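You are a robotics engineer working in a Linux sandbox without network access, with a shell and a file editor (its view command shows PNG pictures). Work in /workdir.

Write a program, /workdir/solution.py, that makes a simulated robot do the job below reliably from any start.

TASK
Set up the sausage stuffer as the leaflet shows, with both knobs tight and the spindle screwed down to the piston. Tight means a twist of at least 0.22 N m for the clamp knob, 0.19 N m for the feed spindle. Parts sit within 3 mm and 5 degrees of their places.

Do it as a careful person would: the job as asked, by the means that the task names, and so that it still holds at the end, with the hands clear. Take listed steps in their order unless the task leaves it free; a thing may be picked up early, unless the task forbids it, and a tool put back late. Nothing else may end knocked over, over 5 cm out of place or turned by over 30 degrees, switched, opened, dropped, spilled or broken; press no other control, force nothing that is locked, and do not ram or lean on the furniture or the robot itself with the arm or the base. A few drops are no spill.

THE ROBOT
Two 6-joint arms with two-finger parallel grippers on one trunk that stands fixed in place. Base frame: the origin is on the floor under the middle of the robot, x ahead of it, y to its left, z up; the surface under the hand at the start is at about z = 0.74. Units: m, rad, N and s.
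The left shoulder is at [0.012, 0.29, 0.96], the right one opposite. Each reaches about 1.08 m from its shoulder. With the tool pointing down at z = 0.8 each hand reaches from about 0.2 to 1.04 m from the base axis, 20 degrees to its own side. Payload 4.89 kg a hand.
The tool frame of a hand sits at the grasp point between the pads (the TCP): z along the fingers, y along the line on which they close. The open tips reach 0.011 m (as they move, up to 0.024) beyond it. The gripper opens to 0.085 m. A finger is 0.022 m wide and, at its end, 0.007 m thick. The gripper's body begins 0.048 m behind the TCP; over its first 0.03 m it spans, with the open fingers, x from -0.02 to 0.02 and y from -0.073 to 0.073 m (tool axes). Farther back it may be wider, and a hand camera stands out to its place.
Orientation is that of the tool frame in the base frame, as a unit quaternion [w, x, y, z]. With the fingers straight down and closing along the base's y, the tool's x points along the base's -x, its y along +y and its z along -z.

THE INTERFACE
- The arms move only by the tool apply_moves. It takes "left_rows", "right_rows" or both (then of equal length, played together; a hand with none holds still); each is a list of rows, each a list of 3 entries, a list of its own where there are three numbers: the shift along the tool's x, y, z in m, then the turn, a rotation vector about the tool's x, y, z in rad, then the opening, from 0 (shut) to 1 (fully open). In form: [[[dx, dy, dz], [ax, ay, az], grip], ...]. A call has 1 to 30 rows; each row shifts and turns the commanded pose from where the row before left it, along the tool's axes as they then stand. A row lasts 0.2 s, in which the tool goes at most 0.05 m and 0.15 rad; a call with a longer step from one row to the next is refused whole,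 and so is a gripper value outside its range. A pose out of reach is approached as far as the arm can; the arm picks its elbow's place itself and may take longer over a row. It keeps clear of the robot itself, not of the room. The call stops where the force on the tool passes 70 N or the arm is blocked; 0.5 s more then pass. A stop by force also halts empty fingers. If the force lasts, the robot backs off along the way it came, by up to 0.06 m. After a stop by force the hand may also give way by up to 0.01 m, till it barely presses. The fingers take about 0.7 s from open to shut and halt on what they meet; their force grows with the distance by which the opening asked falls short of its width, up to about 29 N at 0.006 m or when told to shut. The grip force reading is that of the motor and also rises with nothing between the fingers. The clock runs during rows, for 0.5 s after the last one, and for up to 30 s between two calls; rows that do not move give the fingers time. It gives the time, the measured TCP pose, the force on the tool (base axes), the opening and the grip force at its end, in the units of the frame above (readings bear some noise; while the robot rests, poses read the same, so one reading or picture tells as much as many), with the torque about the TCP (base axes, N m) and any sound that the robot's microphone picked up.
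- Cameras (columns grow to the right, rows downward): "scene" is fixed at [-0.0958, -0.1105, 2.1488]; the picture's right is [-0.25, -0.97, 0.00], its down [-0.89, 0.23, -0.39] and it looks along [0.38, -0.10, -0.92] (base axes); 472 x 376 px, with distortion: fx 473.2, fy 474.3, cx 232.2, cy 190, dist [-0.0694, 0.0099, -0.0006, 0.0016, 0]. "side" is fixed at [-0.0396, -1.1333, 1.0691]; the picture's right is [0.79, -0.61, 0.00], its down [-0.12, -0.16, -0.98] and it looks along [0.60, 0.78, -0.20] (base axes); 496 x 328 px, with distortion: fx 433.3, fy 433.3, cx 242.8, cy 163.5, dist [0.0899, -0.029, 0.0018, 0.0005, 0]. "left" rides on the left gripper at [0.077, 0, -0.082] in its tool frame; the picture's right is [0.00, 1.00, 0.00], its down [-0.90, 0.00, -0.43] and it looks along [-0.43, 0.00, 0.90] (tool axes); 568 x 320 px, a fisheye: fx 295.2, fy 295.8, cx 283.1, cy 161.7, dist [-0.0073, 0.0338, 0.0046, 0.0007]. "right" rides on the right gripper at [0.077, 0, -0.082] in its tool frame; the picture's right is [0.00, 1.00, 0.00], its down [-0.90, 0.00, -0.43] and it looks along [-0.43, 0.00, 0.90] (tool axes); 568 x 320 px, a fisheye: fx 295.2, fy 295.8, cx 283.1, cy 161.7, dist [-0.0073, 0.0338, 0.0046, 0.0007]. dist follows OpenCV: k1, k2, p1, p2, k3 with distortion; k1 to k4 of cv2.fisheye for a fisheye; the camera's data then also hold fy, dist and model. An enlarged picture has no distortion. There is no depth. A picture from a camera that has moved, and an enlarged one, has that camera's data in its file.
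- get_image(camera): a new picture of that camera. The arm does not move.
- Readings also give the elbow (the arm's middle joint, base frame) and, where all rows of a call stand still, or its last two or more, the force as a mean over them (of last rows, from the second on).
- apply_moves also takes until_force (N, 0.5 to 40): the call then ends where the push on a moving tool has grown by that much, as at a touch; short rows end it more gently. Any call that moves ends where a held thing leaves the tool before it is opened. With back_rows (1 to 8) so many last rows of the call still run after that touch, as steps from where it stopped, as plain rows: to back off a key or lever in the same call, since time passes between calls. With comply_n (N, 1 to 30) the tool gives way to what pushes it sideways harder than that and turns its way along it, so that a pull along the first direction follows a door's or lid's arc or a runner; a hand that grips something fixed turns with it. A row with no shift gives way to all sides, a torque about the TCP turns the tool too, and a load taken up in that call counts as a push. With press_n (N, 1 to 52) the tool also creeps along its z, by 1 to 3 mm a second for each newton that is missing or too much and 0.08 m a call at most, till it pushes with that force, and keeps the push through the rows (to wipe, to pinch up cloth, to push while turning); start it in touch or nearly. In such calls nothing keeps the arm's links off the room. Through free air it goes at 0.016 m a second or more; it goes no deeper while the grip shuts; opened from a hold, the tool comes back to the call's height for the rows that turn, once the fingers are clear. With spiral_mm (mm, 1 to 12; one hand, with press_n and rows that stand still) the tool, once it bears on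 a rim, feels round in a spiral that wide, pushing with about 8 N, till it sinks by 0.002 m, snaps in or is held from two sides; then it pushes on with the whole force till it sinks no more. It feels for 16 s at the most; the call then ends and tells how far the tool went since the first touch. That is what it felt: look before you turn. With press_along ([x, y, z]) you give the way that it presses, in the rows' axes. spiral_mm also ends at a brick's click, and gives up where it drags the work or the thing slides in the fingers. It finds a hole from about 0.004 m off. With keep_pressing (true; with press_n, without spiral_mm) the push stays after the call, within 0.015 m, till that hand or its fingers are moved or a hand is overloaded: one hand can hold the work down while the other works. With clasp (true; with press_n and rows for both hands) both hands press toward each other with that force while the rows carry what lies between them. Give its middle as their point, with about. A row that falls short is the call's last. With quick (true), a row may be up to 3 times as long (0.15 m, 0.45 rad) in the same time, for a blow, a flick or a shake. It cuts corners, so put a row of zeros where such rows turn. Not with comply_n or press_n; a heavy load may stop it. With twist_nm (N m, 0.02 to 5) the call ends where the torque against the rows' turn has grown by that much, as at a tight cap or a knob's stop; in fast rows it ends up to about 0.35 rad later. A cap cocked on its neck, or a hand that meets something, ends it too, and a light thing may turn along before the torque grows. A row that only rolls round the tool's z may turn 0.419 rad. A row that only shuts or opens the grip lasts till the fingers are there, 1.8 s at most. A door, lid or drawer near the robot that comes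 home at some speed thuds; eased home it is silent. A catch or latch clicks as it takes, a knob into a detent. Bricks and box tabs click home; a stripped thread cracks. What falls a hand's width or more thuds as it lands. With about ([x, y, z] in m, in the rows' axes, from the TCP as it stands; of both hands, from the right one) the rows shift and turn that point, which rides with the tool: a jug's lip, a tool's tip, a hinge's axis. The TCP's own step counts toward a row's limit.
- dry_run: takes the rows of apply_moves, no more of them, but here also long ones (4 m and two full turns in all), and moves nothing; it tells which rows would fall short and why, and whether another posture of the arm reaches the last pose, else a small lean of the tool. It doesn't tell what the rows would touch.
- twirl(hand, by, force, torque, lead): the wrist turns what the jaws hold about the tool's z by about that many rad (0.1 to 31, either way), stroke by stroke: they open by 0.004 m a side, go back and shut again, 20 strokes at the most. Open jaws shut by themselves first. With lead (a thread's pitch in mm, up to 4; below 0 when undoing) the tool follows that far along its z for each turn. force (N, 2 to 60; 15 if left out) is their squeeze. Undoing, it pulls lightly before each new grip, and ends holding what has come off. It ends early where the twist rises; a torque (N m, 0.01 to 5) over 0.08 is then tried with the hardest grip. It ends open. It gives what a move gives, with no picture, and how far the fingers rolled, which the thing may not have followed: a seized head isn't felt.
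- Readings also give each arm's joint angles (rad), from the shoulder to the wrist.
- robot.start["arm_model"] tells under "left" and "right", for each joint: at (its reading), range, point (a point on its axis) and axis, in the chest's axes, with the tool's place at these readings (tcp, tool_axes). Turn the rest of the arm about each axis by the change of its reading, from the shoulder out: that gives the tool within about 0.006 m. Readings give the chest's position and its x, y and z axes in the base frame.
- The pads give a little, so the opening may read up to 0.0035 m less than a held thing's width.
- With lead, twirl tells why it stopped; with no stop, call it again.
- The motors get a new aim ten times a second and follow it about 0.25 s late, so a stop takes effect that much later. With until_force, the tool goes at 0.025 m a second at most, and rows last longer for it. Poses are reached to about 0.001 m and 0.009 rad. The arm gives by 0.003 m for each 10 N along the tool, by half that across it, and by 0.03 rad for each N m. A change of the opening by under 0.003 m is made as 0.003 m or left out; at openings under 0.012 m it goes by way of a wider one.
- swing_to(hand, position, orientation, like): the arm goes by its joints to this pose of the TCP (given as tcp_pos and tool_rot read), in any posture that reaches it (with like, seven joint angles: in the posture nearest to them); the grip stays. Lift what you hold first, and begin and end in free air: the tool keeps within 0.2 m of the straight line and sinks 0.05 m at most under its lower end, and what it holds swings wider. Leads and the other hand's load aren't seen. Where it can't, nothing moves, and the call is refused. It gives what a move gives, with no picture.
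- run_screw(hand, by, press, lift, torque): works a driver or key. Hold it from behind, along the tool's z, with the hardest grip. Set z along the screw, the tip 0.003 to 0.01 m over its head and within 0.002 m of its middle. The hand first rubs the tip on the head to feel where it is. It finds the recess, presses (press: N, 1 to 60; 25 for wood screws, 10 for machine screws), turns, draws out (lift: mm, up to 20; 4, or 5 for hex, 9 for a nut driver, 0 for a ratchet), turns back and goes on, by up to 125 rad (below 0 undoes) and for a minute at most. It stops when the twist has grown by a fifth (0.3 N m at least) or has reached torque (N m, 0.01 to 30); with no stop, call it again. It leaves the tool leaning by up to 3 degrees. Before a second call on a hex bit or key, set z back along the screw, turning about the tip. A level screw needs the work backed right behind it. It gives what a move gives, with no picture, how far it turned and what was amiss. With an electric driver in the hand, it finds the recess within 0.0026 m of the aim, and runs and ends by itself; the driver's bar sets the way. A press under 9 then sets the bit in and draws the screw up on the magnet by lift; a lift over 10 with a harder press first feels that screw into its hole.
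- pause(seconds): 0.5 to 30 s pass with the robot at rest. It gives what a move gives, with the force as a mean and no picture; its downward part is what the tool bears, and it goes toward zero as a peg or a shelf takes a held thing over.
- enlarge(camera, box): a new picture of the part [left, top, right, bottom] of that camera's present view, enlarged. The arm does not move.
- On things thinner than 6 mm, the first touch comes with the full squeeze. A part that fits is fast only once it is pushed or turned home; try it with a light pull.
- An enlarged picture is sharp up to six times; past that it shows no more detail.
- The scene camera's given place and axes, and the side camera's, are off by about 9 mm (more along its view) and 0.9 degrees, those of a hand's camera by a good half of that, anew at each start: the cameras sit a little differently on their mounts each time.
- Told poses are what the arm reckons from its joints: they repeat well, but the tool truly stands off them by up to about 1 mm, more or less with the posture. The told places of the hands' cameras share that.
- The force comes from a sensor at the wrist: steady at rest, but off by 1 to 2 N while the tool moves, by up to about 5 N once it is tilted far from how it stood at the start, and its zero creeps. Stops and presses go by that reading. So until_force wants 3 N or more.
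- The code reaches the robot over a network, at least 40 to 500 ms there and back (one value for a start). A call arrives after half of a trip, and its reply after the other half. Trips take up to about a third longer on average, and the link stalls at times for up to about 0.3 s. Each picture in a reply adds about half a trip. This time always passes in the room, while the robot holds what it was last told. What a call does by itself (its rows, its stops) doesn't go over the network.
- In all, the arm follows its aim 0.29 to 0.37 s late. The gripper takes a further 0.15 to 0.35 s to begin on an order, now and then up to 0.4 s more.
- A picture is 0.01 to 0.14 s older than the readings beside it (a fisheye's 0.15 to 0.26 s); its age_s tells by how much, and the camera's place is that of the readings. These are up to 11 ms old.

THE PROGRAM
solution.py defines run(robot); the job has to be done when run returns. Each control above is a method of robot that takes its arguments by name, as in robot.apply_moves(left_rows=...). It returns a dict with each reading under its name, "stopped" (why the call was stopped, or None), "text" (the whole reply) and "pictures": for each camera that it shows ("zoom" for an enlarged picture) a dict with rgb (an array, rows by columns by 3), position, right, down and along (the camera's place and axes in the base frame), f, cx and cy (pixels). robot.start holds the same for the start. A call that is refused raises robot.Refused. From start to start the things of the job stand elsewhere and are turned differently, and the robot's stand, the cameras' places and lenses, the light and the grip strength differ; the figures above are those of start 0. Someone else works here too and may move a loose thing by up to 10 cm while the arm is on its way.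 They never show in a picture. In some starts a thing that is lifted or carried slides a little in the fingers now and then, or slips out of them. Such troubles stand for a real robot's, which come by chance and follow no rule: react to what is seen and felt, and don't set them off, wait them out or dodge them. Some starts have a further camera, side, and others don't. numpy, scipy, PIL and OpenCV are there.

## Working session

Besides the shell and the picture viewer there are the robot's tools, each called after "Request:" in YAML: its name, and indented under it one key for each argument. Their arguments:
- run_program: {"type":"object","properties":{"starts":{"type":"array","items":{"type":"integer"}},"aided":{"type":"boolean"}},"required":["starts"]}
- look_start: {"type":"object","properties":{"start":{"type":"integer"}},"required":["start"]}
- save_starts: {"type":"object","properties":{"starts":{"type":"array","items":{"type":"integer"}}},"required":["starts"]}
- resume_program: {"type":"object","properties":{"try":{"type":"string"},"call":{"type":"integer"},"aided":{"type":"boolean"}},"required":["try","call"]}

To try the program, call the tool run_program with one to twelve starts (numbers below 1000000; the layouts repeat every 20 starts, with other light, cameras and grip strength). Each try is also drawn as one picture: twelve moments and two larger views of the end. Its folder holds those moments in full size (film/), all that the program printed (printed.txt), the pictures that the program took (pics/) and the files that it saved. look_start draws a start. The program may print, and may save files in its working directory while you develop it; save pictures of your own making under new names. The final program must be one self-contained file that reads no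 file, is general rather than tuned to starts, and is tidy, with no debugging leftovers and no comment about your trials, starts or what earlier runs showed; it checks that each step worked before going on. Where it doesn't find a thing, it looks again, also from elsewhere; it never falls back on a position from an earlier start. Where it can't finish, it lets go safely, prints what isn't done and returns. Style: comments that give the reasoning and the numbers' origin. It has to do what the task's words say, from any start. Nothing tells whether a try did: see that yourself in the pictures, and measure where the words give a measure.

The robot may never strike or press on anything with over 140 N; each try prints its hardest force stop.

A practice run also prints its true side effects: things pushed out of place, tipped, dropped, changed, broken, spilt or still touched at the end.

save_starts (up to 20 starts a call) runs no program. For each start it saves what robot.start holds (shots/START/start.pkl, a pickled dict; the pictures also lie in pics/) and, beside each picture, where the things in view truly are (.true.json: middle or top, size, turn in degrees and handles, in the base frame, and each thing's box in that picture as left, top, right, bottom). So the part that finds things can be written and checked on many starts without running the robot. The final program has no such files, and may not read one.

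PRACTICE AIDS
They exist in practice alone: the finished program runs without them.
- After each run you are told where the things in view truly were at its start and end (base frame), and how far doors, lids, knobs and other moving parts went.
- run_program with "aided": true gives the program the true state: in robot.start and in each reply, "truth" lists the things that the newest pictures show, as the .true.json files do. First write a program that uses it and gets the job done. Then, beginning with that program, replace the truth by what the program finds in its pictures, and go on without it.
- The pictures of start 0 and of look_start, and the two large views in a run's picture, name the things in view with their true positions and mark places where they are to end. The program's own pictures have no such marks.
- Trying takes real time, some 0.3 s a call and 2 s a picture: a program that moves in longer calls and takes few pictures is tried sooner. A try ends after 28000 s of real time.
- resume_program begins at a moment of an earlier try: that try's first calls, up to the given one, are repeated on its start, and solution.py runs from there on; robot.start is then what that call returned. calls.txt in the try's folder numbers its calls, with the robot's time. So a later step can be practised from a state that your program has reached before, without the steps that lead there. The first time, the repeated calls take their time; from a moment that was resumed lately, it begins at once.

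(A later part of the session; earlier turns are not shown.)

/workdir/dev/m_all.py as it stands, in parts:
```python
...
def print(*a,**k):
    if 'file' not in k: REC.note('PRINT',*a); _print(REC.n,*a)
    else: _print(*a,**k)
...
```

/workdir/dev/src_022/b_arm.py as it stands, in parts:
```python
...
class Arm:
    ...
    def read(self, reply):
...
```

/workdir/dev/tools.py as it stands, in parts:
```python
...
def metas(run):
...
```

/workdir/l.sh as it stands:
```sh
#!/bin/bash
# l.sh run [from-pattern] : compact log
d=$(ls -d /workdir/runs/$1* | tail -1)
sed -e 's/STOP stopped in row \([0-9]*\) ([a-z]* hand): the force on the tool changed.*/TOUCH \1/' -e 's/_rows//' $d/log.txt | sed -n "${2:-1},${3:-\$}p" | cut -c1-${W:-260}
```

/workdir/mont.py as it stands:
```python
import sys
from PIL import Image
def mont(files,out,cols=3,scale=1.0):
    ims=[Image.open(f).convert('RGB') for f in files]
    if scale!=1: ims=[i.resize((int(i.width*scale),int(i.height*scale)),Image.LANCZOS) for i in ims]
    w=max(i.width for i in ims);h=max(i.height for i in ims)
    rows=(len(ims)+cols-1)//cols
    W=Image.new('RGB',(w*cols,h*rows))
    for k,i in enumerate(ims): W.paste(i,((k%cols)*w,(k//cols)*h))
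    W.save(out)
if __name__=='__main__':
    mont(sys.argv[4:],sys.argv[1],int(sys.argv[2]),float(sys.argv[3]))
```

```bash
cd /workdir; W=220 ./l.sh 023_start0 | sed -n '/CHECKPOINT 4/,$p' | head -60
```

```text
   # CHECKPOINT 4 196
   # STEP screwing the first knob tight
198 mv left=20 t=407.1 p=[0.4188,0.2804,1.1986] F=[-0.02,0.04,0.17] M=[0.01,0.04,-0.01] gap=0.0456 g=0.0 q6=0.009  
200 mv right=17 t=411.6 p=[0.3126,-0.2384,0.9092] F=[0.06,0.12,0.48] M=[-0.01,-0.06,0.0] gap=0.0853 g=0.0 q6=-0.44  
   # fit 201 check 1.0 d [4.75, 0.45, -0.93, -0.0, -0.0, 18.95]
   # fit 201 check 1.0 d [4.71, -0.79, -0.92, -0.0, -0.0, 4.12]
   # fit 201 check 1.0 d [4.34, -1.98, -0.92, -0.0, -0.0, -10.71]
203 mv right=10 t=415.3 p=[0.3178,-0.2375,0.8186] F=[-0.15,0.63,0.19] M=[-0.08,-0.01,0.01] gap=0.0853 g=0.0 q6=0.195  
   # fit 204 check 1.0 d [0.43, -0.44, -0.02, -0.0, 0.0, 0.28]
   # fit 204 check 1.0 d [0.3, -0.54, -0.02, 0.0, 0.0, -14.52]
   # fit 204 check 1.0 d [0.15, -0.6, -0.02, -0.0, 0.0, 15.09]
   # fit 204 check 1.0 d [-0.63, 0.3, 0.99, -0.01, -0.01, -0.05]
205 mv right=5 t=417.8 p=[0.3176,-0.2383,0.809] F=[-0.03,-0.02,0.23] M=[0.0,-0.04,0.01] gap=0.0512 g=0.0 q6=0.199  
206 mv right=12 until_force=6 t=421.0 p=[0.3172,-0.2384,0.7693] F=[-1.0,0.1,1.3] M=[-0.03,-0.15,0.0] gap=0.0512 g=0.0 q6=0.202  
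207 mv right=3 t=423.0 p=[0.3171,-0.2384,0.7693] F=[-0.84,0.13,1.53] M=[-0.05,0.02,0.0] gap=0.0313 g=28.9 q6=0.202  
208 mv right=9 t=425.6 p=[0.3176,-0.2387,0.8191] F=[-0.65,0.31,0.12] M=[-0.04,-0.05,-0.01] gap=0.0313 g=28.5 q6=0.201  
210 mv right=30 t=427.9 p=[0.3173,-0.2388,0.9475] F=[-0.3,-0.8,0.6] M=[0.11,-0.03,-0.03] gap=0.0 g=21.6 q6=0.201 STOP stopped in row 6 (right hand): the held thing left the tool; the commanded pose is now the measured on
   # PRINT Try 1: the knob slipped out of the right hand.
212 mv right=10 t=431.2 p=[0.3177,-0.2382,0.91] F=[-0.44,0.75,1.11] M=[-0.08,-0.04,-0.02] gap=0.0853 g=0.0 q6=-0.436  
   # fit 213 check 0.0 d [0.0, 0.0, 0.0, 0.0, 0.0, 0.0]
   # fit 213 check 0.0 d [0.0, 0.0, 0.0, 0.0, 0.0, 0.0]
   # fit 213 check 0.0 d [0.0, 0.0, 0.0, 0.0, 0.0, 0.0]
215 mv right=9 t=434.3 p=[0.3174,-0.2387,1.0505] F=[-0.38,0.11,0.45] M=[-0.03,-0.03,-0.03] gap=0.0853 g=0.1 q6=-0.436  
218 mv right=13 t=438.4 p=[0.3618,-0.2034,0.9211] F=[-2.37,-7.83,29.45] M=[-0.91,-1.08,-0.24] gap=0.0867 g=2.4 q6=-0.351  
   # fit 219 check 0.58 d [0.27, 0.45, -0.66, -0.0, -0.0, -6.44]
   # fit 219 check 0.57 d [-0.31, 0.37, 0.32, -0.0, 0.0, -1.49]
   # fit 219 check 0.58 d [0.01, 0.21, -0.07, -0.0, 0.0, 1.21]
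221 mv right=19 t=443.9 p=[0.3528,-0.197,0.8068] F=[-0.26,-0.33,1.26] M=[0.07,-0.09,0.02] gap=0.0853 g=0.1 q6=0.454  
   # fit 222 check 0.45 d [0.15, -0.37, 1.33, -0.0, -0.0, 5.76]
   # fit 222 check 0.5 d [-0.57, -0.24, 2.55, 0.0, 0.0, 2.03]
   # fit 222 check 0.46 d [0.29, -0.43, 0.97, 0.0, 0.0, -3.27]
   # fit 222 check 0.51 d [0.0, -0.15, -0.19, -0.0, 0.0, -1.61]
224 mv right=20 t=449.7 p=[0.3596,-0.2021,0.8203] F=[-0.14,0.17,0.69] M=[0.0,0.01,-0.01] gap=0.0853 g=0.0 q6=0.202  
225 mv right=5 t=451.5 p=[0.3597,-0.2019,0.8107] F=[0.04,-0.03,0.84] M=[0.01,-0.02,0.02] gap=0.0512 g=0.1 q6=0.199  
226 mv right=13 until_force=6 t=454.9 p=[0.3599,-0.2017,0.7706] F=[-0.5,-0.2,1.1] M=[0.02,-0.05,0.0] gap=0.0512 g=0.0 q6=0.199  
227 mv right=3 t=457.5 p=[0.3599,-0.2017,0.7707] F=[-0.62,-0.08,0.85] M=[0.06,-0.1,0.0] gap=0.0319 g=29.0 q6=0.199  
228 mv right=9 t=460.1 p=[0.3598,-0.2016,0.8203] F=[-0.7,-0.01,-0.12] M=[0.0,-0.06,-0.02] gap=0.0319 g=28.7 q6=0.199  
230 mv right=30 t=467.4 p=[0.4145,-0.2443,0.9696] F=[-0.6,-0.2,0.8] M=[0.05,-0.07,0.0] gap=0.0319 g=28.3 q6=-2.574  
231 mv right=2 t=468.6 p=[0.4144,-0.2443,0.9697] F=[-0.7,-0.26,0.88] M=[0.09,-0.09,0.0] gap=0.0319 g=28.1 q6=-2.574  
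   # fit 232 measure_hold 0.41 d [-0.63, -1.11, -0.3, 0.04, 0.17, -0.24]
   # fit 233 sight_frame 0.99 d [0.59, -0.59, 0.38, -0.0, -0.0, -0.12]
234 mv right=3 t=470.7 p=[0.4134,-0.2428,0.9598] F=[-0.1,0.01,0.52] M=[-0.07,0.0,0.0] gap=0.0319 g=28.8 q6=-2.578  
235 mv right=11 until_force=4 t=473.5 p=[0.4135,-0.2434,0.9563] F=[0.0,0.2,0.5] M=[-0.1,-0.02,0.01] gap=0.0319 g=28.6 q6=-2.58 TOUCH 11
   # fit 236 measure_hold 0.33 d [-1.04, -0.9, 0.08, 0.03, 1.24, -0.12]
237 mv right=8 t=476.2 p=[0.4137,-0.2426,0.9698] F=[-0.72,0.62,-0.55] M=[-0.07,-0.08,-0.03] gap=0.0319 g=28.3 q6=-2.578  
   # fit 238 measure_hold 0.42 d [-0.89, -1.07, 0.1, 0.02, 0.52, -0.3]
   # fit 239 sight_frame 0.98 d [0.05, 0.05, -0.08, -0.0, 0.0, 0.02]
240 mv right=3 t=478.4 p=[0.4132,-0.2438,0.96] F=[0.05,0.23,0.05] M=[-0.03,0.04,0.0] gap=0.0319 g=28.8 q6=-2.58  
241 mv right=12 until_force=4 t=481.5 p=[0.4138,-0.2434,0.9562] F=[-0.1,0.2,1.1] M=[0.01,-0.04,-0.01] gap=0.0319 g=28.6 q6=-2.578 TOUCH 12
   # fit 242 measure_hold 0.36 d [-0.94, -1.1, 0.53, 0.08, -0.43, -0.22]
243 mv right=8 t=484.2 p=[0.4135,-0.2441,0.9695] F=[-0.34,0.59,-0.11] M=[-0.07,-0.04,-0.03] gap=0.0319 g=28.7 q6=-2.569  
   # fit 244 measure_hold 0.39 d [-0.98, -0.96, 0.2, 0.08, 1.02, -0.31]
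   # fit 245 sight_frame 0.99 d [-0.01, -0.01, -0.01, -0.0, -0.0, -0.0]
246 mv right=3 t=486.4 p=[0.413,-0.2417,0.9601] F=[-0.34,0.27,-0.01] M=[0.0,-0.08,0.0] gap=0.0319 g=28.9 q6=-2.569  
247 mv right=12 t=489.6 p=[0.413,-0.2418,0.9603] F=[-0.73,0.12,0.81] M=[-0.03,-0.12,-0.01] gap=0.0319 g=28.2 q6=-2.569  
248 mv right=8 t=492.0 p=[0.4137,-0.2421,0.9601] F=[-0.24,-0.16,0.54] M=[0.06,-0.04,-0.03] gap=0.0319 g=28.9 q6=-2.569  
249 mv right=12 until_force=4 t=494.7 p=[0.4138,-0.2427,0.9568] F=[-0.3,0.2,0.6] M=[-0.06,-0.06,-0.01] gap=0.0319 g=29.0 q6=-2.571 TOUCH 10
   # fit 250 measure_hold 0.37 d [-0.69, -1.51, -0.2, 0.1, -1.6, -0.07]
251 mv right=8 t=497.4 p=[0.4138,-0.2425,0.9697] F=[-0.56,-0.07,-0.2] M=[0.03,-0.06,-0.02] gap=0.0319 g=28.6 q6=-2.569  
   # fit 252 measure_hold 0.42 d [-0.88, -0.84, -0.11, 0.07, 1.39, -0.3]
```

View /workdir/runs/023_start0/film.png

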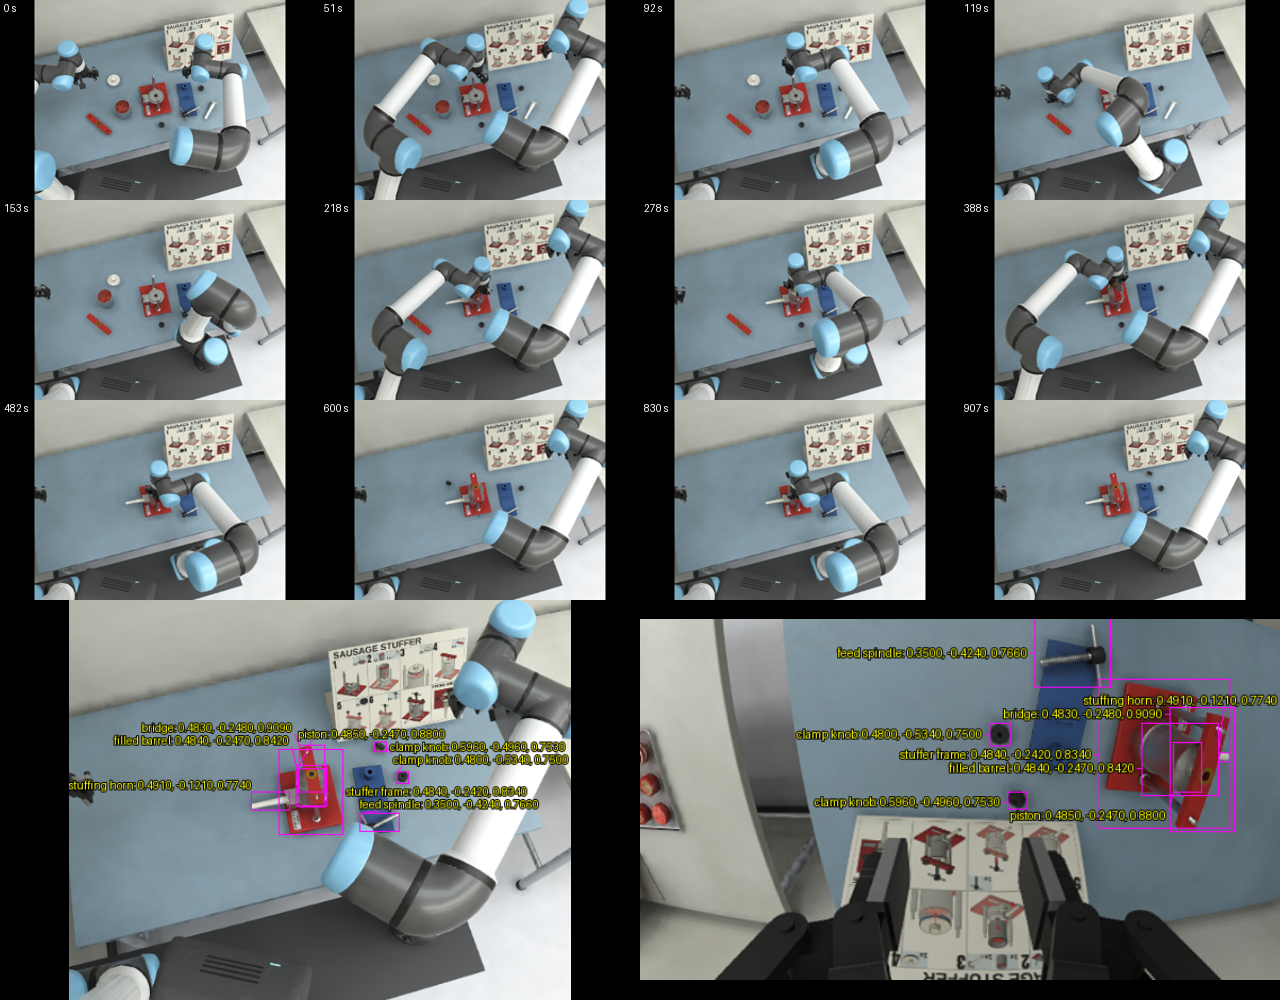

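```bash
cd /workdir && ls runs/023_start0/ov | sed -n '30,60p' | tr '\n' ' '; python3 mont.py /tmp/a.png 3 0.75 runs/023_start0/ov/{204_check,213_check,219_check,222_check,232_measure_hold,236_measure_hold}.jpg; W=400 ./l.sh 023_start0 | grep "^210"
```

```text
149_measure_hold.jpg 151_measure_hold.jpg 152_sight_frame.jpg 156_measure_hold.jpg 158_measure_hold.jpg 159_sight_frame.jpg 164_measure_hold.jpg 167_sight_frame.jpg 168_check.jpg 174_check.jpg 177_check.jpg 184_measure_hold.jpg 185_sight_frame.jpg 191_measure_hold.jpg 194_sight_frame.jpg 195_check.jpg 201_check.jpg 204_check.jpg 213_check.jpg 219_check.jpg 222_check.jpg 232_measure_hold.jpg 233_sight_frame.jpg 236_measure_hold.jpg 238_measure_hold.jpg 239_sight_frame.jpg 242_measure_hold.jpg 244_measure_hold.jpg 245_sight_frame.jpg 250_measure_hold.jpg 252_measure_hold.jpg 210 mv right=30 t=427.9 p=[0.3173,-0.2388,0.9475] F=[-0.3,-0.8,0.6] M=[0.11,-0.03,-0.03] gap=0.0 g=21.6 q6=0.201 STOP stopped in row 6 (right hand): the held thing left the tool; the commanded pose is now the measured one heard: thud | stopped in row 6 (right hand): the held thing left the tool; the commanded pose is now the measured one
```

View /tmp/a.png

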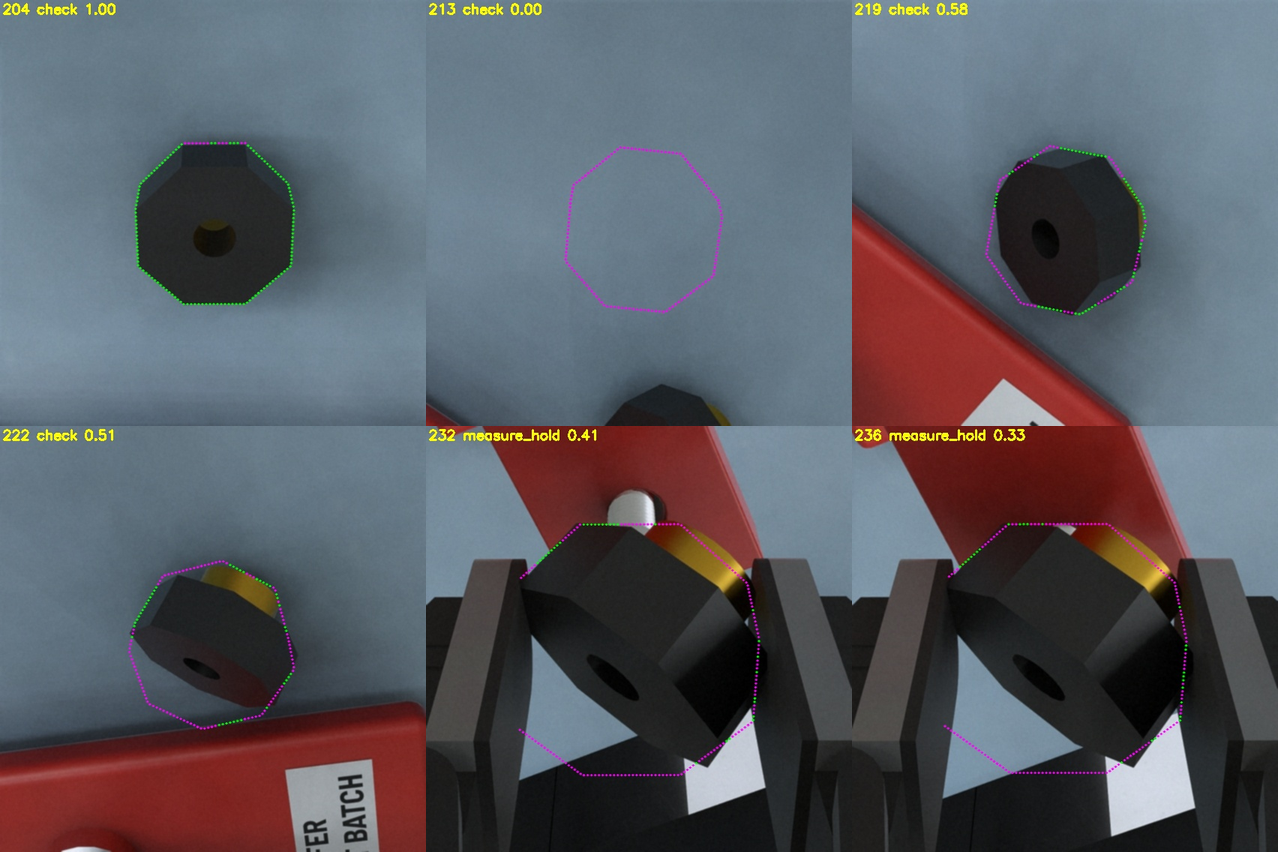

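```bash
cd /workdir && W=420 ./l.sh 023_start3 | grep -v "fit " | awk '$1>=44 && $1<=56 || /PRINT/' | head -14; echo; W=420 ./l.sh 023_start4 | grep -v "fit " | awk '$1>=86 && $1<=99' | head -14; echo; for s in 1 2 3 5; do W=200 ./l.sh 023_start$s | grep -E "confirm"; done; python3 mont.py /tmp/a.png 2 1.3 runs/023_start2/pics/000_scene.png runs/023_start2/pics/000_right.png; ls runs/023_start2/pics | tail -5
```

```text
44 mv right=25 t=96.9 p=[0.4204,-0.6006,1.1982] F=[-0.24,-0.19,-0.58] M=[0.03,-0.06,0.0] gap=0.0852 g=0.1 q6=-0.805  
46 mv left=17 t=101.1 p=[0.4524,0.0699,0.9155] F=[-0.18,-0.01,0.32] M=[-0.08,-0.03,-0.01] gap=0.0852 g=0.1 q6=-0.258  
49 mv left=8 t=103.8 p=[0.4556,0.0787,0.831] F=[0.01,-0.54,0.21] M=[0.1,0.0,0.02] gap=0.0852 g=0.1 q6=0.103  
51 mv left=5 t=105.8 p=[0.4554,0.0788,0.8216] F=[-0.15,-1.11,0.39] M=[0.19,-0.01,0.02] gap=0.0464 g=0.1 q6=0.101  
52 mv left=13 until_force=6 t=109.1 p=[0.4556,0.0792,0.7816] F=[-0.1,-0.4,0.2] M=[0.05,-0.01,0.02] gap=0.0464 g=0.1 q6=0.101  
53 mv left=3 t=110.8 p=[0.4556,0.0792,0.7816] F=[-0.11,-0.25,0.27] M=[0.08,-0.02,0.04] gap=0.026 g=29.9 q6=0.101  
54 mv left=9 t=113.2 p=[0.4553,0.0792,0.8313] F=[-0.15,0.03,-0.61] M=[-0.05,0.01,0.0] gap=0.026 g=29.6 q6=0.101  
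   # PRINT Try 1: the left hand finds no way to [ 0.72  -0.17   0.807].
   # PRINT Try 2: the left hand finds no way to [ 0.72  -0.17   0.807].
56 mv left=3 t=115.7 p=[0.4798,0.071,0.8061] F=[0.23,-0.63,-0.97] M=[0.02,-0.09,0.01] gap=0.026 g=29.6 q6=0.094  
   # PRINT Try 1: the piston was moved.
   # PRINT UNCONFIRMED piston

87 mv right=30 t=219.9 p=[0.4225,-0.6021,1.1993] F=[0.5,1.0,-0.7] M=[-0.12,0.11,-0.01] gap=0.03 g=0.0 q6=-0.801  
88 mv right=1 t=221.2 p=[0.4226,-0.6019,1.1992] F=[0.54,0.93,-0.6] M=[-0.12,0.1,0.0] gap=0.03 g=0.2 q6=-0.801  
90 mv left=15 t=225.7 p=[0.5717,0.1269,0.9456] F=[0.74,-0.28,0.54] M=[0.02,0.09,0.0] gap=0.0851 g=0.0 q6=-0.225  
93 mv left=8 t=229.9 p=[0.5728,0.1651,0.8916] F=[-0.13,-0.52,0.43] M=[0.09,-0.04,0.0] gap=0.0851 g=0.1 q6=0.049  
95 mv left=5 t=233.1 p=[0.5718,0.166,0.8816] F=[0.19,-0.44,0.51] M=[0.09,0.01,0.02] gap=0.0238 g=0.1 q6=0.047  
96 mv left=13 until_force=6 t=236.8 p=[0.5718,0.1659,0.8411] F=[0.0,-0.1,1.1] M=[0.01,0.01,0.02] gap=0.0238 g=0.0 q6=0.047  
97 mv left=3 t=239.1 p=[0.5718,0.1657,0.8412] F=[-0.09,-0.76,0.86] M=[0.04,0.08,-0.06] gap=0.004 g=28.6 q6=0.052  
98 mv left=9 t=241.9 p=[0.5718,0.1661,0.8909] F=[0.36,-0.15,-6.06] M=[0.26,0.0,0.0] gap=0.004 g=28.3 q6=0.054  

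   # confirm horn True [-0.24, -70.28, 35.65, 91.78, 0.2, -0.19]
   # confirm barrel True [-0.13, -0.12, 51.55, -0.06, 0.02, -159.98]
   # confirm piston False [-1.13, 0.85, 122.88, -3.59, -0.64, 159.89]
   # confirm bridge True [-1.04, -0.58, 161.69, 0.19, -0.4, -179.95]
   # confirm knob True [69.85, 0.09, 175.63, 0.06, 0.14, 32.4]
   # confirm knob True [-69.89, 0.1, 175.15, 0.3, 0.02, 49.23]
   # confirm spindle True [-2.58, -0.15, 155.85, -1.41, 0.14, -171.2]
   # confirm horn True [0.42, -70.66, 35.06, 91.75, -0.37, 0.3]
   # confirm barrel True [0.14, 0.25, 51.83, 0.05, -0.09, 0.1]
   # confirm piston False [1.07, 0.53, 122.77, -0.16, 1.68, -20.12]
   # confirm bridge True [0.7, -0.35, 161.5, 0.23, -0.16, 179.78]
   # confirm knob True [69.85, -0.23, 174.99, -0.08, 0.07, 141.36]
   # confirm knob True [-69.83, 0.19, 175.4, -0.04, -0.26, 165.79]
   # confirm horn True [0.07, -70.48, 35.13, 91.92, 0.04, -0.04]
   # confirm barrel True [0.18, 0.15, 51.82, 0.13, -0.2, 99.86]
   # confirm piston False [-0.24, 0.75, 124.17, -4.83, 2.72, 120.05]
   # confirm bridge True [0.2, 0.48, 161.24, 0.12, -0.12, 179.73]
   # confirm knob True [70.09, -0.46, 174.71, 0.23, -0.05, -84.88]
   # confirm knob True [-69.62, -0.62, 174.97, -0.02, -0.1, -128.43]
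   # confirm spindle True [-0.19, 1.33, 156.4, 0.63, -0.62, 89.39]
   # confirm horn True [-0.26, -70.54, 35.27, 91.96, -0.09, -0.07]
   # confirm barrel True [-0.33, -0.32, 51.7, -0.03, -0.14, -19.86]
   # confirm piston False [0.78, -0.48, 122.26, 0.32, 1.28, -19.76]
   # confirm bridge True [0.51, -0.2, 161.16, 0.2, -0.13, 179.97]
   # confirm knob True [69.95, -0.38, 175.58, 0.21, -0.27, 139.45]
   # confirm knob True [-70.38, -0.41, 175.09, 0.38, 0.13, -171.27]
   # confirm spindle True [0.0, -0.24, 156.6, 0.17, 0.22, -11.17]
398_zoom.png
400_zoom.json
400_zoom.png
401_zoom.json
401_zoom.png
```

View /tmp/a.png

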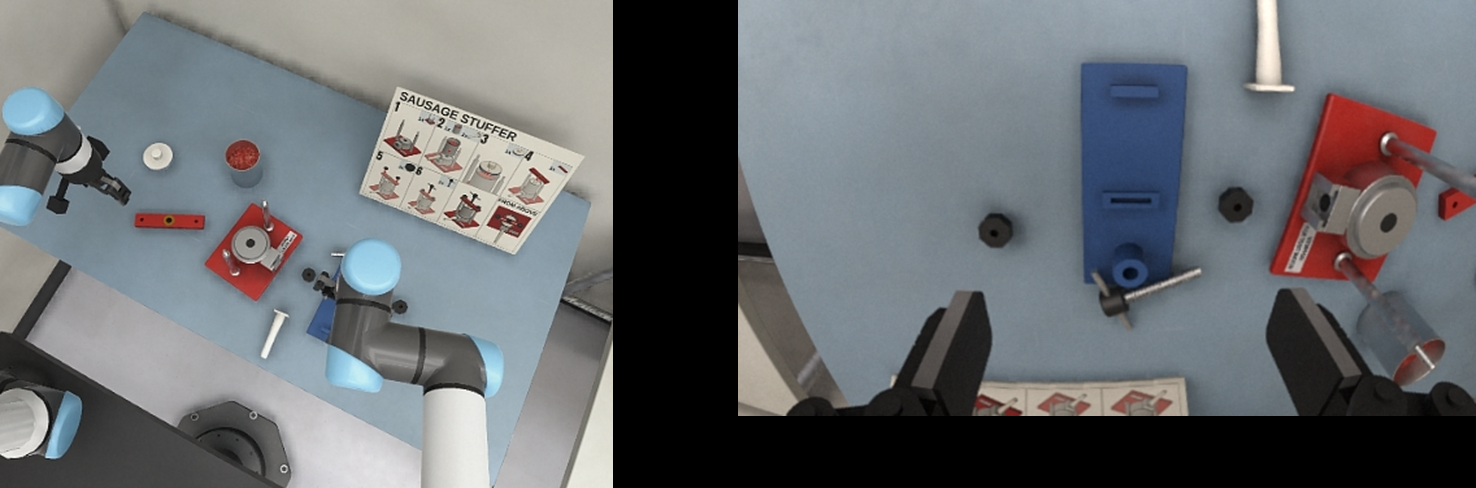

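```bash
cd /workdir && d=runs/023_start1/ov; ls $d | tr '\n' ' ' | cut -c300-900; python3 mont.py /tmp/a.png 3 0.75 $(ls $d/*measure_hold.jpg | sed -n '5,6p') $d/139_check.jpg runs/023_start0/ov/168_check.jpg $(ls $d/*check.jpg | tail -2); for s in 1 3 5; do W=200 ./l.sh 023_start$s | grep -E -A14 "torque grew|STOP stopped in row [0-9]* \([a-z]* hand\): the t" | grep -E "^[0-9]+ mv" | awk '{for(i=1;i<=NF;i++){if($i~/^M=/){n=split($i,a,","); m=a[3]}; if($i~/^q6=/)q=$i}; printf "%s:%s(%s) ", $1, m, substr(q,4)} END{print ""}' | tr -d ']'; done
```

```text
e.jpg 101_measure_hold.jpg 104_sight_frame.jpg 105_check.jpg 109_check.jpg 112_check.jpg 119_measure_hold.jpg 120_sight_frame.jpg 127_measure_hold.jpg 129_measure_hold.jpg 130_sight_frame.jpg 135_measure_hold.jpg 138_sight_frame.jpg 139_check.jpg 143_check.jpg 146_check.jpg 153_measure_hold.jpg 154_sight_frame.jpg 162_measure_hold.jpg 165_sight_frame.jpg 166_check.jpg 172_check.jpg 175_check.jpg 183_measure_hold.jpg 184_sight_frame.jpg 188_measure_hold.jpg 240_sight_frame.jpg 241_check.jpg 245_check.jpg 248_check.jpg 256_measure_hold.jpg 257_sight_frame.jpg 262_measure_hold.jpg 320_sight_frame.
227:-0.13(2.03) 228:-0.03(2.028) 229:-0.01(-2.688) 230:-0.02(-2.69) 231:-0.02(-2.69) 232:-0.01(-2.623) 233:-0.06(-2.571) 234:0.29(-2.513) 235:0.23(-2.482) 236:0.36(-2.456) 237:0.36(-2.428) 238:-0.01(-2.419) 239:0.0(-2.41) 302:-0.1(2.297) 303:0.0(2.297) 304:-0.01(-2.414) 305:-0.01(-2.414) 306:0.01(-2.414) 307:0.17(-2.363) 308:0.15(-2.334) 309:0.15(-2.302) 310:0.14(-2.272) 311:0.16(-2.243) 312:0.2(-2.213) 313:0.28(-2.185) 314:0.27(-2.157) 315:0.32(-2.128) 316:0.39(-2.1) 407:-0.13(-0.049) 408:0.01(-0.04) 409:0.0(-0.04) 411:0.02(-0.04) 412:-0.02(-0.033) 413:0.18(-0.091) 414:0.21(-0.12) 415:0.23(-0.145) 416:0.25(-0.176) 417:0.27(-0.204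) 418:0.29(-0.234) 419:0.32(-0.262) 420:0.02(-0.274) 421:-0.01(-0.284) 
275:-0.14(2.08) 276:0.01(2.073) 277:0.01(-2.637) 278:0.01(-2.639) 279:0.04(-2.637) 280:0.15(-2.581) 281:0.05(-2.548) 282:0.23(-2.491) 283:0.18(-2.463) 284:0.18(-2.435) 285:0.32(-2.405) 286:0.38(-2.377) 287:0.42(-2.347) 288:-0.01(-2.33) 289:-0.01(-2.321) 354:-0.1(2.217) 355:0.0(2.208) 356:-0.02(-2.505) 357:-0.02(-2.494) 358:0.01(-2.494) 359:0.19(-2.442) 360:0.17(-2.41) 361:0.21(-2.379) 362:0.24(-2.351) 363:0.23(-2.328) 364:0.22(-2.295) 365:0.26(-2.269) 366:0.33(-2.236) 367:0.44(-2.21) 368:0.0(-2.196) 457:-0.13(-0.037) 458:0.01(-0.026) 459:0.0(-0.026) 461:0.02(-0.017) 462:0.0(-0.017) 463:0.2(-0.07) 464:0.22(-0.101) 465:0.25(-0.133) 466:0.28(-0.164) 467:0.29(-0.19) 468:0.01(-0.201) 469:-0.01(-0.201) 
210:-0.09(2.007) 211:0.0(2.004) 212:-0.02(-2.709) 213:-0.02(-2.71) 214:-0.02(-2.71) 215:0.12(-2.656) 216:0.12(-2.625) 217:0.21(-2.601) 218:0.18(-2.569) 219:0.2(-2.538) 220:0.25(-2.51) 221:0.28(-2.482) 222:0.35(-2.454) 223:0.28(-2.426) 224:0.39(-2.391) 286:-0.16(2.14) 287:-0.02(2.136) 288:-0.01(-2.578) 289:-0.02(-2.578) 290:0.01(-2.578) 291:0.06(-2.524) 292:0.18(-2.468) 293:0.21(-2.436) 294:0.21(-2.409) 295:0.35(-2.377) 296:0.34(-2.349) 297:-0.02(-2.34) 298:-0.03(-2.332) 385:-0.14(-0.227) 386:0.02(-0.225) 387:0.0(2.916) 389:0.01(2.916) 390:0.0(2.915) 391:0.21(2.868) 392:0.22(2.84) 393:0.25(2.808) 394:0.25(2.78) 395:0.3(2.749) 396:0.3(2.721) 397:0.02(2.704) 398:0.0(2.697) 
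```

View /tmp/a.png

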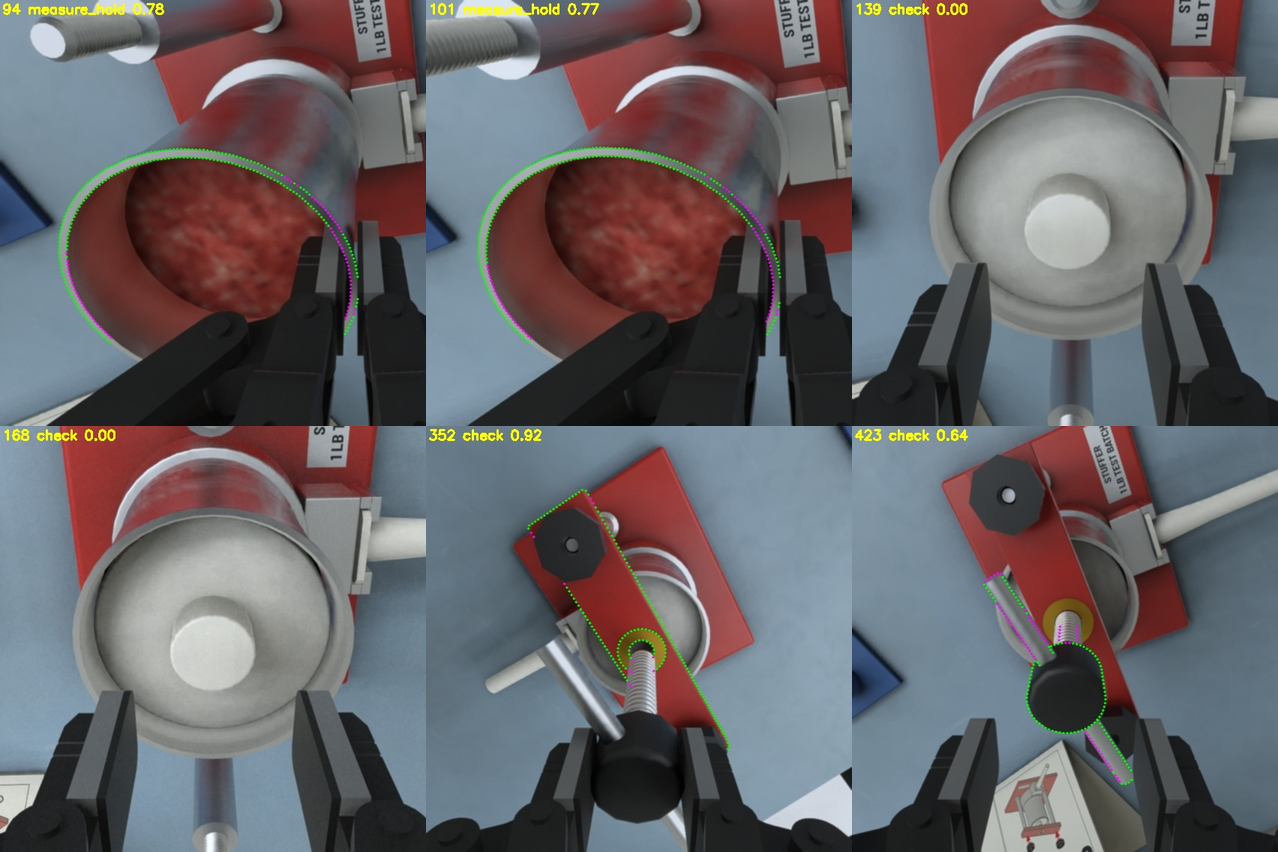

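```bash
cd /workdir && for s in 0 1; do W=170 ./l.sh 023_start$s | sed -n '/STEP fitting the piston/,/CHECKPOINT/p' | sed -n '/measure_hold/,$p' | sed -e 's/ t=[0-9.]*//' -e 's/ gap=.*q6=[-0-9.]*//' | head -24; echo; done; python3 - <<'EOF'
exec(open('/workdir/dev/tools.py').read())
m=metas('023_start1'); k=max(m); print(m[k]['truth']['clamp knob'], m[k]['truth']['feed spindle'])
EOF
```

```text
   # fit 126 measure_hold 0.99 d [0.02, 0.23, 0.01, 0.09, -0.04, 0.0]
   # fit 127 sight_frame 0.9 d [0.13, -0.22, 0.13, -0.06, -0.01, -0.15]
128 mv right=3 p=[0.4843,-0.2472,0.936] F=[-0.18,0.31,0.15] M=[-0.04,-0.03,0.01]  
129 mv right=8 p=[0.4835,-0.2473,0.9357] F=[-0.1,0.07,-0.13] M=[0.01,-0.03,0.01]  
130 mv right=14 until_force=4 p=[0.4837,-0.2472,0.929] F=[0.2,-0.8,-0.2] M=[0.1,0.02,0.02]  
131 mv right=18 until_force=8 p=[0.4841,-0.2472,0.9052] F=[0.3,-0.1,0.7] M=[0.05,-0.04,0.0] TOUCH 18
   # fit 132 measure_hold 0.57 d [-5.24, 0.2, -2.86, 0.01, 7.72, -0.03]
133 mv right=13 p=[0.484,-0.2473,0.9419] F=[-0.43,0.43,-1.31] M=[-0.07,-0.04,-0.03]  
   # fit 134 measure_hold 1.0 d [4.82, -0.21, 3.46, -0.09, -7.74, 0.02]
   # fit 135 sight_frame 0.9 d [-0.19, -0.05, 0.03, -0.02, -0.0, 0.0]
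136 mv right=3 p=[0.4837,-0.2484,0.9357] F=[0.27,0.43,-0.49] M=[-0.07,0.01,-0.01]  
137 mv right=12 p=[0.4839,-0.2484,0.9362] F=[0.06,-0.23,-0.22] M=[0.01,0.05,0.01]  
138 mv right=14 until_force=4 p=[0.4842,-0.2478,0.929] F=[0.6,1.4,0.1] M=[0.02,-0.01,0.02]  
139 mv right=18 until_force=8 p=[0.4845,-0.2481,0.9053] F=[0.1,0.2,0.1] M=[-0.04,-0.06,-0.02] TOUCH 18
   # fit 140 measure_hold 0.57 d [-4.91, 0.42, -1.94, 0.38, 6.84, 0.02]
141 mv right=13 p=[0.484,-0.2481,0.9432] F=[-0.63,-0.12,-0.4] M=[0.04,-0.07,-0.01]  
   # fit 142 measure_hold 1.0 d [4.67, -0.36, 2.49, -0.38, -6.86, 0.05]
   # fit 143 sight_frame 0.91 d [0.08, -0.06, 0.05, -0.02, -0.0, 0.0]
144 mv right=3 p=[0.4832,-0.2468,0.9359] F=[-0.68,-0.16,-0.69] M=[-0.01,-0.09,0.0]  
145 mv right=12 p=[0.4832,-0.2465,0.9354] F=[-0.43,-0.08,-0.4] M=[0.0,-0.05,0.01]  
146 mv right=12 p=[0.4842,-0.2466,0.936] F=[-0.35,-0.2,-0.62] M=[-0.01,-0.07,-0.01]  
147 mv right=14 until_force=4 p=[0.4839,-0.2467,0.9289] F=[0.7,-0.3,0.3] M=[0.02,0.07,0.01]  
148 mv right=18 until_force=8 p=[0.4838,-0.2465,0.9097] F=[1.3,-0.3,0.8] M=[0.02,0.09,0.01] TOUCH 15
   # fit 149 measure_hold 0.56 d [-4.99, -0.43, 1.42, 0.15, 7.1, -0.07]

   # fit 119 measure_hold 0.99 d [0.16, 0.14, -0.39, -0.02, -0.04, -0.02]
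   # fit 120 sight_frame 0.89 d [-0.17, 0.16, 0.04, -0.04, 0.01, -0.03]
121 mv left=7 p=[0.6069,0.0887,0.9359] F=[0.21,-0.16,-0.17] M=[0.05,0.05,0.01]  
122 mv left=12 p=[0.6072,0.0878,0.9364] F=[-0.02,-0.22,-0.66] M=[0.06,0.02,0.0]  
123 mv left=8 p=[0.6069,0.0887,0.9367] F=[0.14,-0.32,-0.6] M=[0.03,0.03,0.0]  
124 mv left=8 p=[0.6072,0.0883,0.9363] F=[0.28,-0.06,-0.33] M=[0.0,0.06,0.0]  
125 mv left=14 until_force=4 p=[0.6072,0.088,0.9293] F=[0.3,0.4,0.1] M=[-0.04,0.06,0.01]  
126 mv left=18 until_force=8 p=[0.6074,0.088,0.9055] F=[0.3,-0.4,0.9] M=[0.04,0.05,0.01] TOUCH 18
   # fit 127 measure_hold 0.57 d [-4.94, 0.17, -1.75, 0.13, 6.79, 0.0]
128 mv left=13 p=[0.6067,0.0885,0.9431] F=[0.41,-0.09,-0.78] M=[0.01,0.09,0.0]  
   # fit 129 measure_hold 0.99 d [4.69, -0.16, 2.27, -0.14, -6.76, -0.0]
   # fit 130 sight_frame 0.88 d [0.11, -0.33, 0.0, -0.02, -0.0, 0.0]
131 mv left=3 p=[0.6072,0.0875,0.9357] F=[0.32,-0.16,-0.34] M=[0.03,0.05,0.0]  
132 mv left=12 p=[0.607,0.0876,0.9359] F=[0.15,0.14,-0.19] M=[0.01,0.03,0.01]  
133 mv left=14 until_force=4 p=[0.6067,0.0875,0.9287] F=[-0.1,0.0,-0.4] M=[0.03,-0.05,0.0]  
134 mv left=18 until_force=8 p=[0.6065,0.0874,0.9053] F=[0.7,-0.2,0.7] M=[0.01,0.02,0.01] TOUCH 18
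   # fit 135 measure_hold 0.61 d [-3.15, 0.16, 0.97, 0.03, 2.7, -0.05]
136 mv left=3 p=[0.6065,0.0874,0.9054] F=[0.44,-0.27,0.92] M=[0.01,0.06,0.02]  
137 mv left=6 p=[0.6064,0.0876,0.951] F=[0.1,0.0,0.4] M=[0.0,0.02,-0.01]  
   # fit 138 sight_frame 0.89 d [-0.05, 0.15, -0.09, -0.01, 0.0, 0.0]
   # fit 139 check 0.0 d [0.0, 0.0, 0.0, 0.0, 0.0, 0.0]
   # confirm piston False [-1.13, 0.85, 122.88, -3.59, -0.64, 159.89]
   # PRINT UNCONFIRMED piston
140 pause seconds=0.5 p=[0.4165,-0.6004,1.1978] F=[-0.39,0.25,0.05] M=[-0.02,-0.08,0.02]  

[{'name': 'clamp knob', 'centre': [0.675, 0.073, 0.926], 'size': [0.034, 0.034, 0.02], 'yaw': -144.0, 'tilt': 0, 'foot_top_z': [0.916, 0.936]}, {'name': 'clamp knob', 'centre': [0.539, 0.105, 0.926], 'size': [0.034, 0.034, 0.02], 'yaw': -116.0, 'tilt': 0, 'foot_top_z': [0.916, 0.936]}] [{'name': 'feed spindle', 'centre': [0.608, 0.089, 0.951], 'size': [0.1, 0.03, 0.108], 'yaw': -5.0, 'tilt': 0, 'foot_top_z': [0.897, 1.005]}]
```

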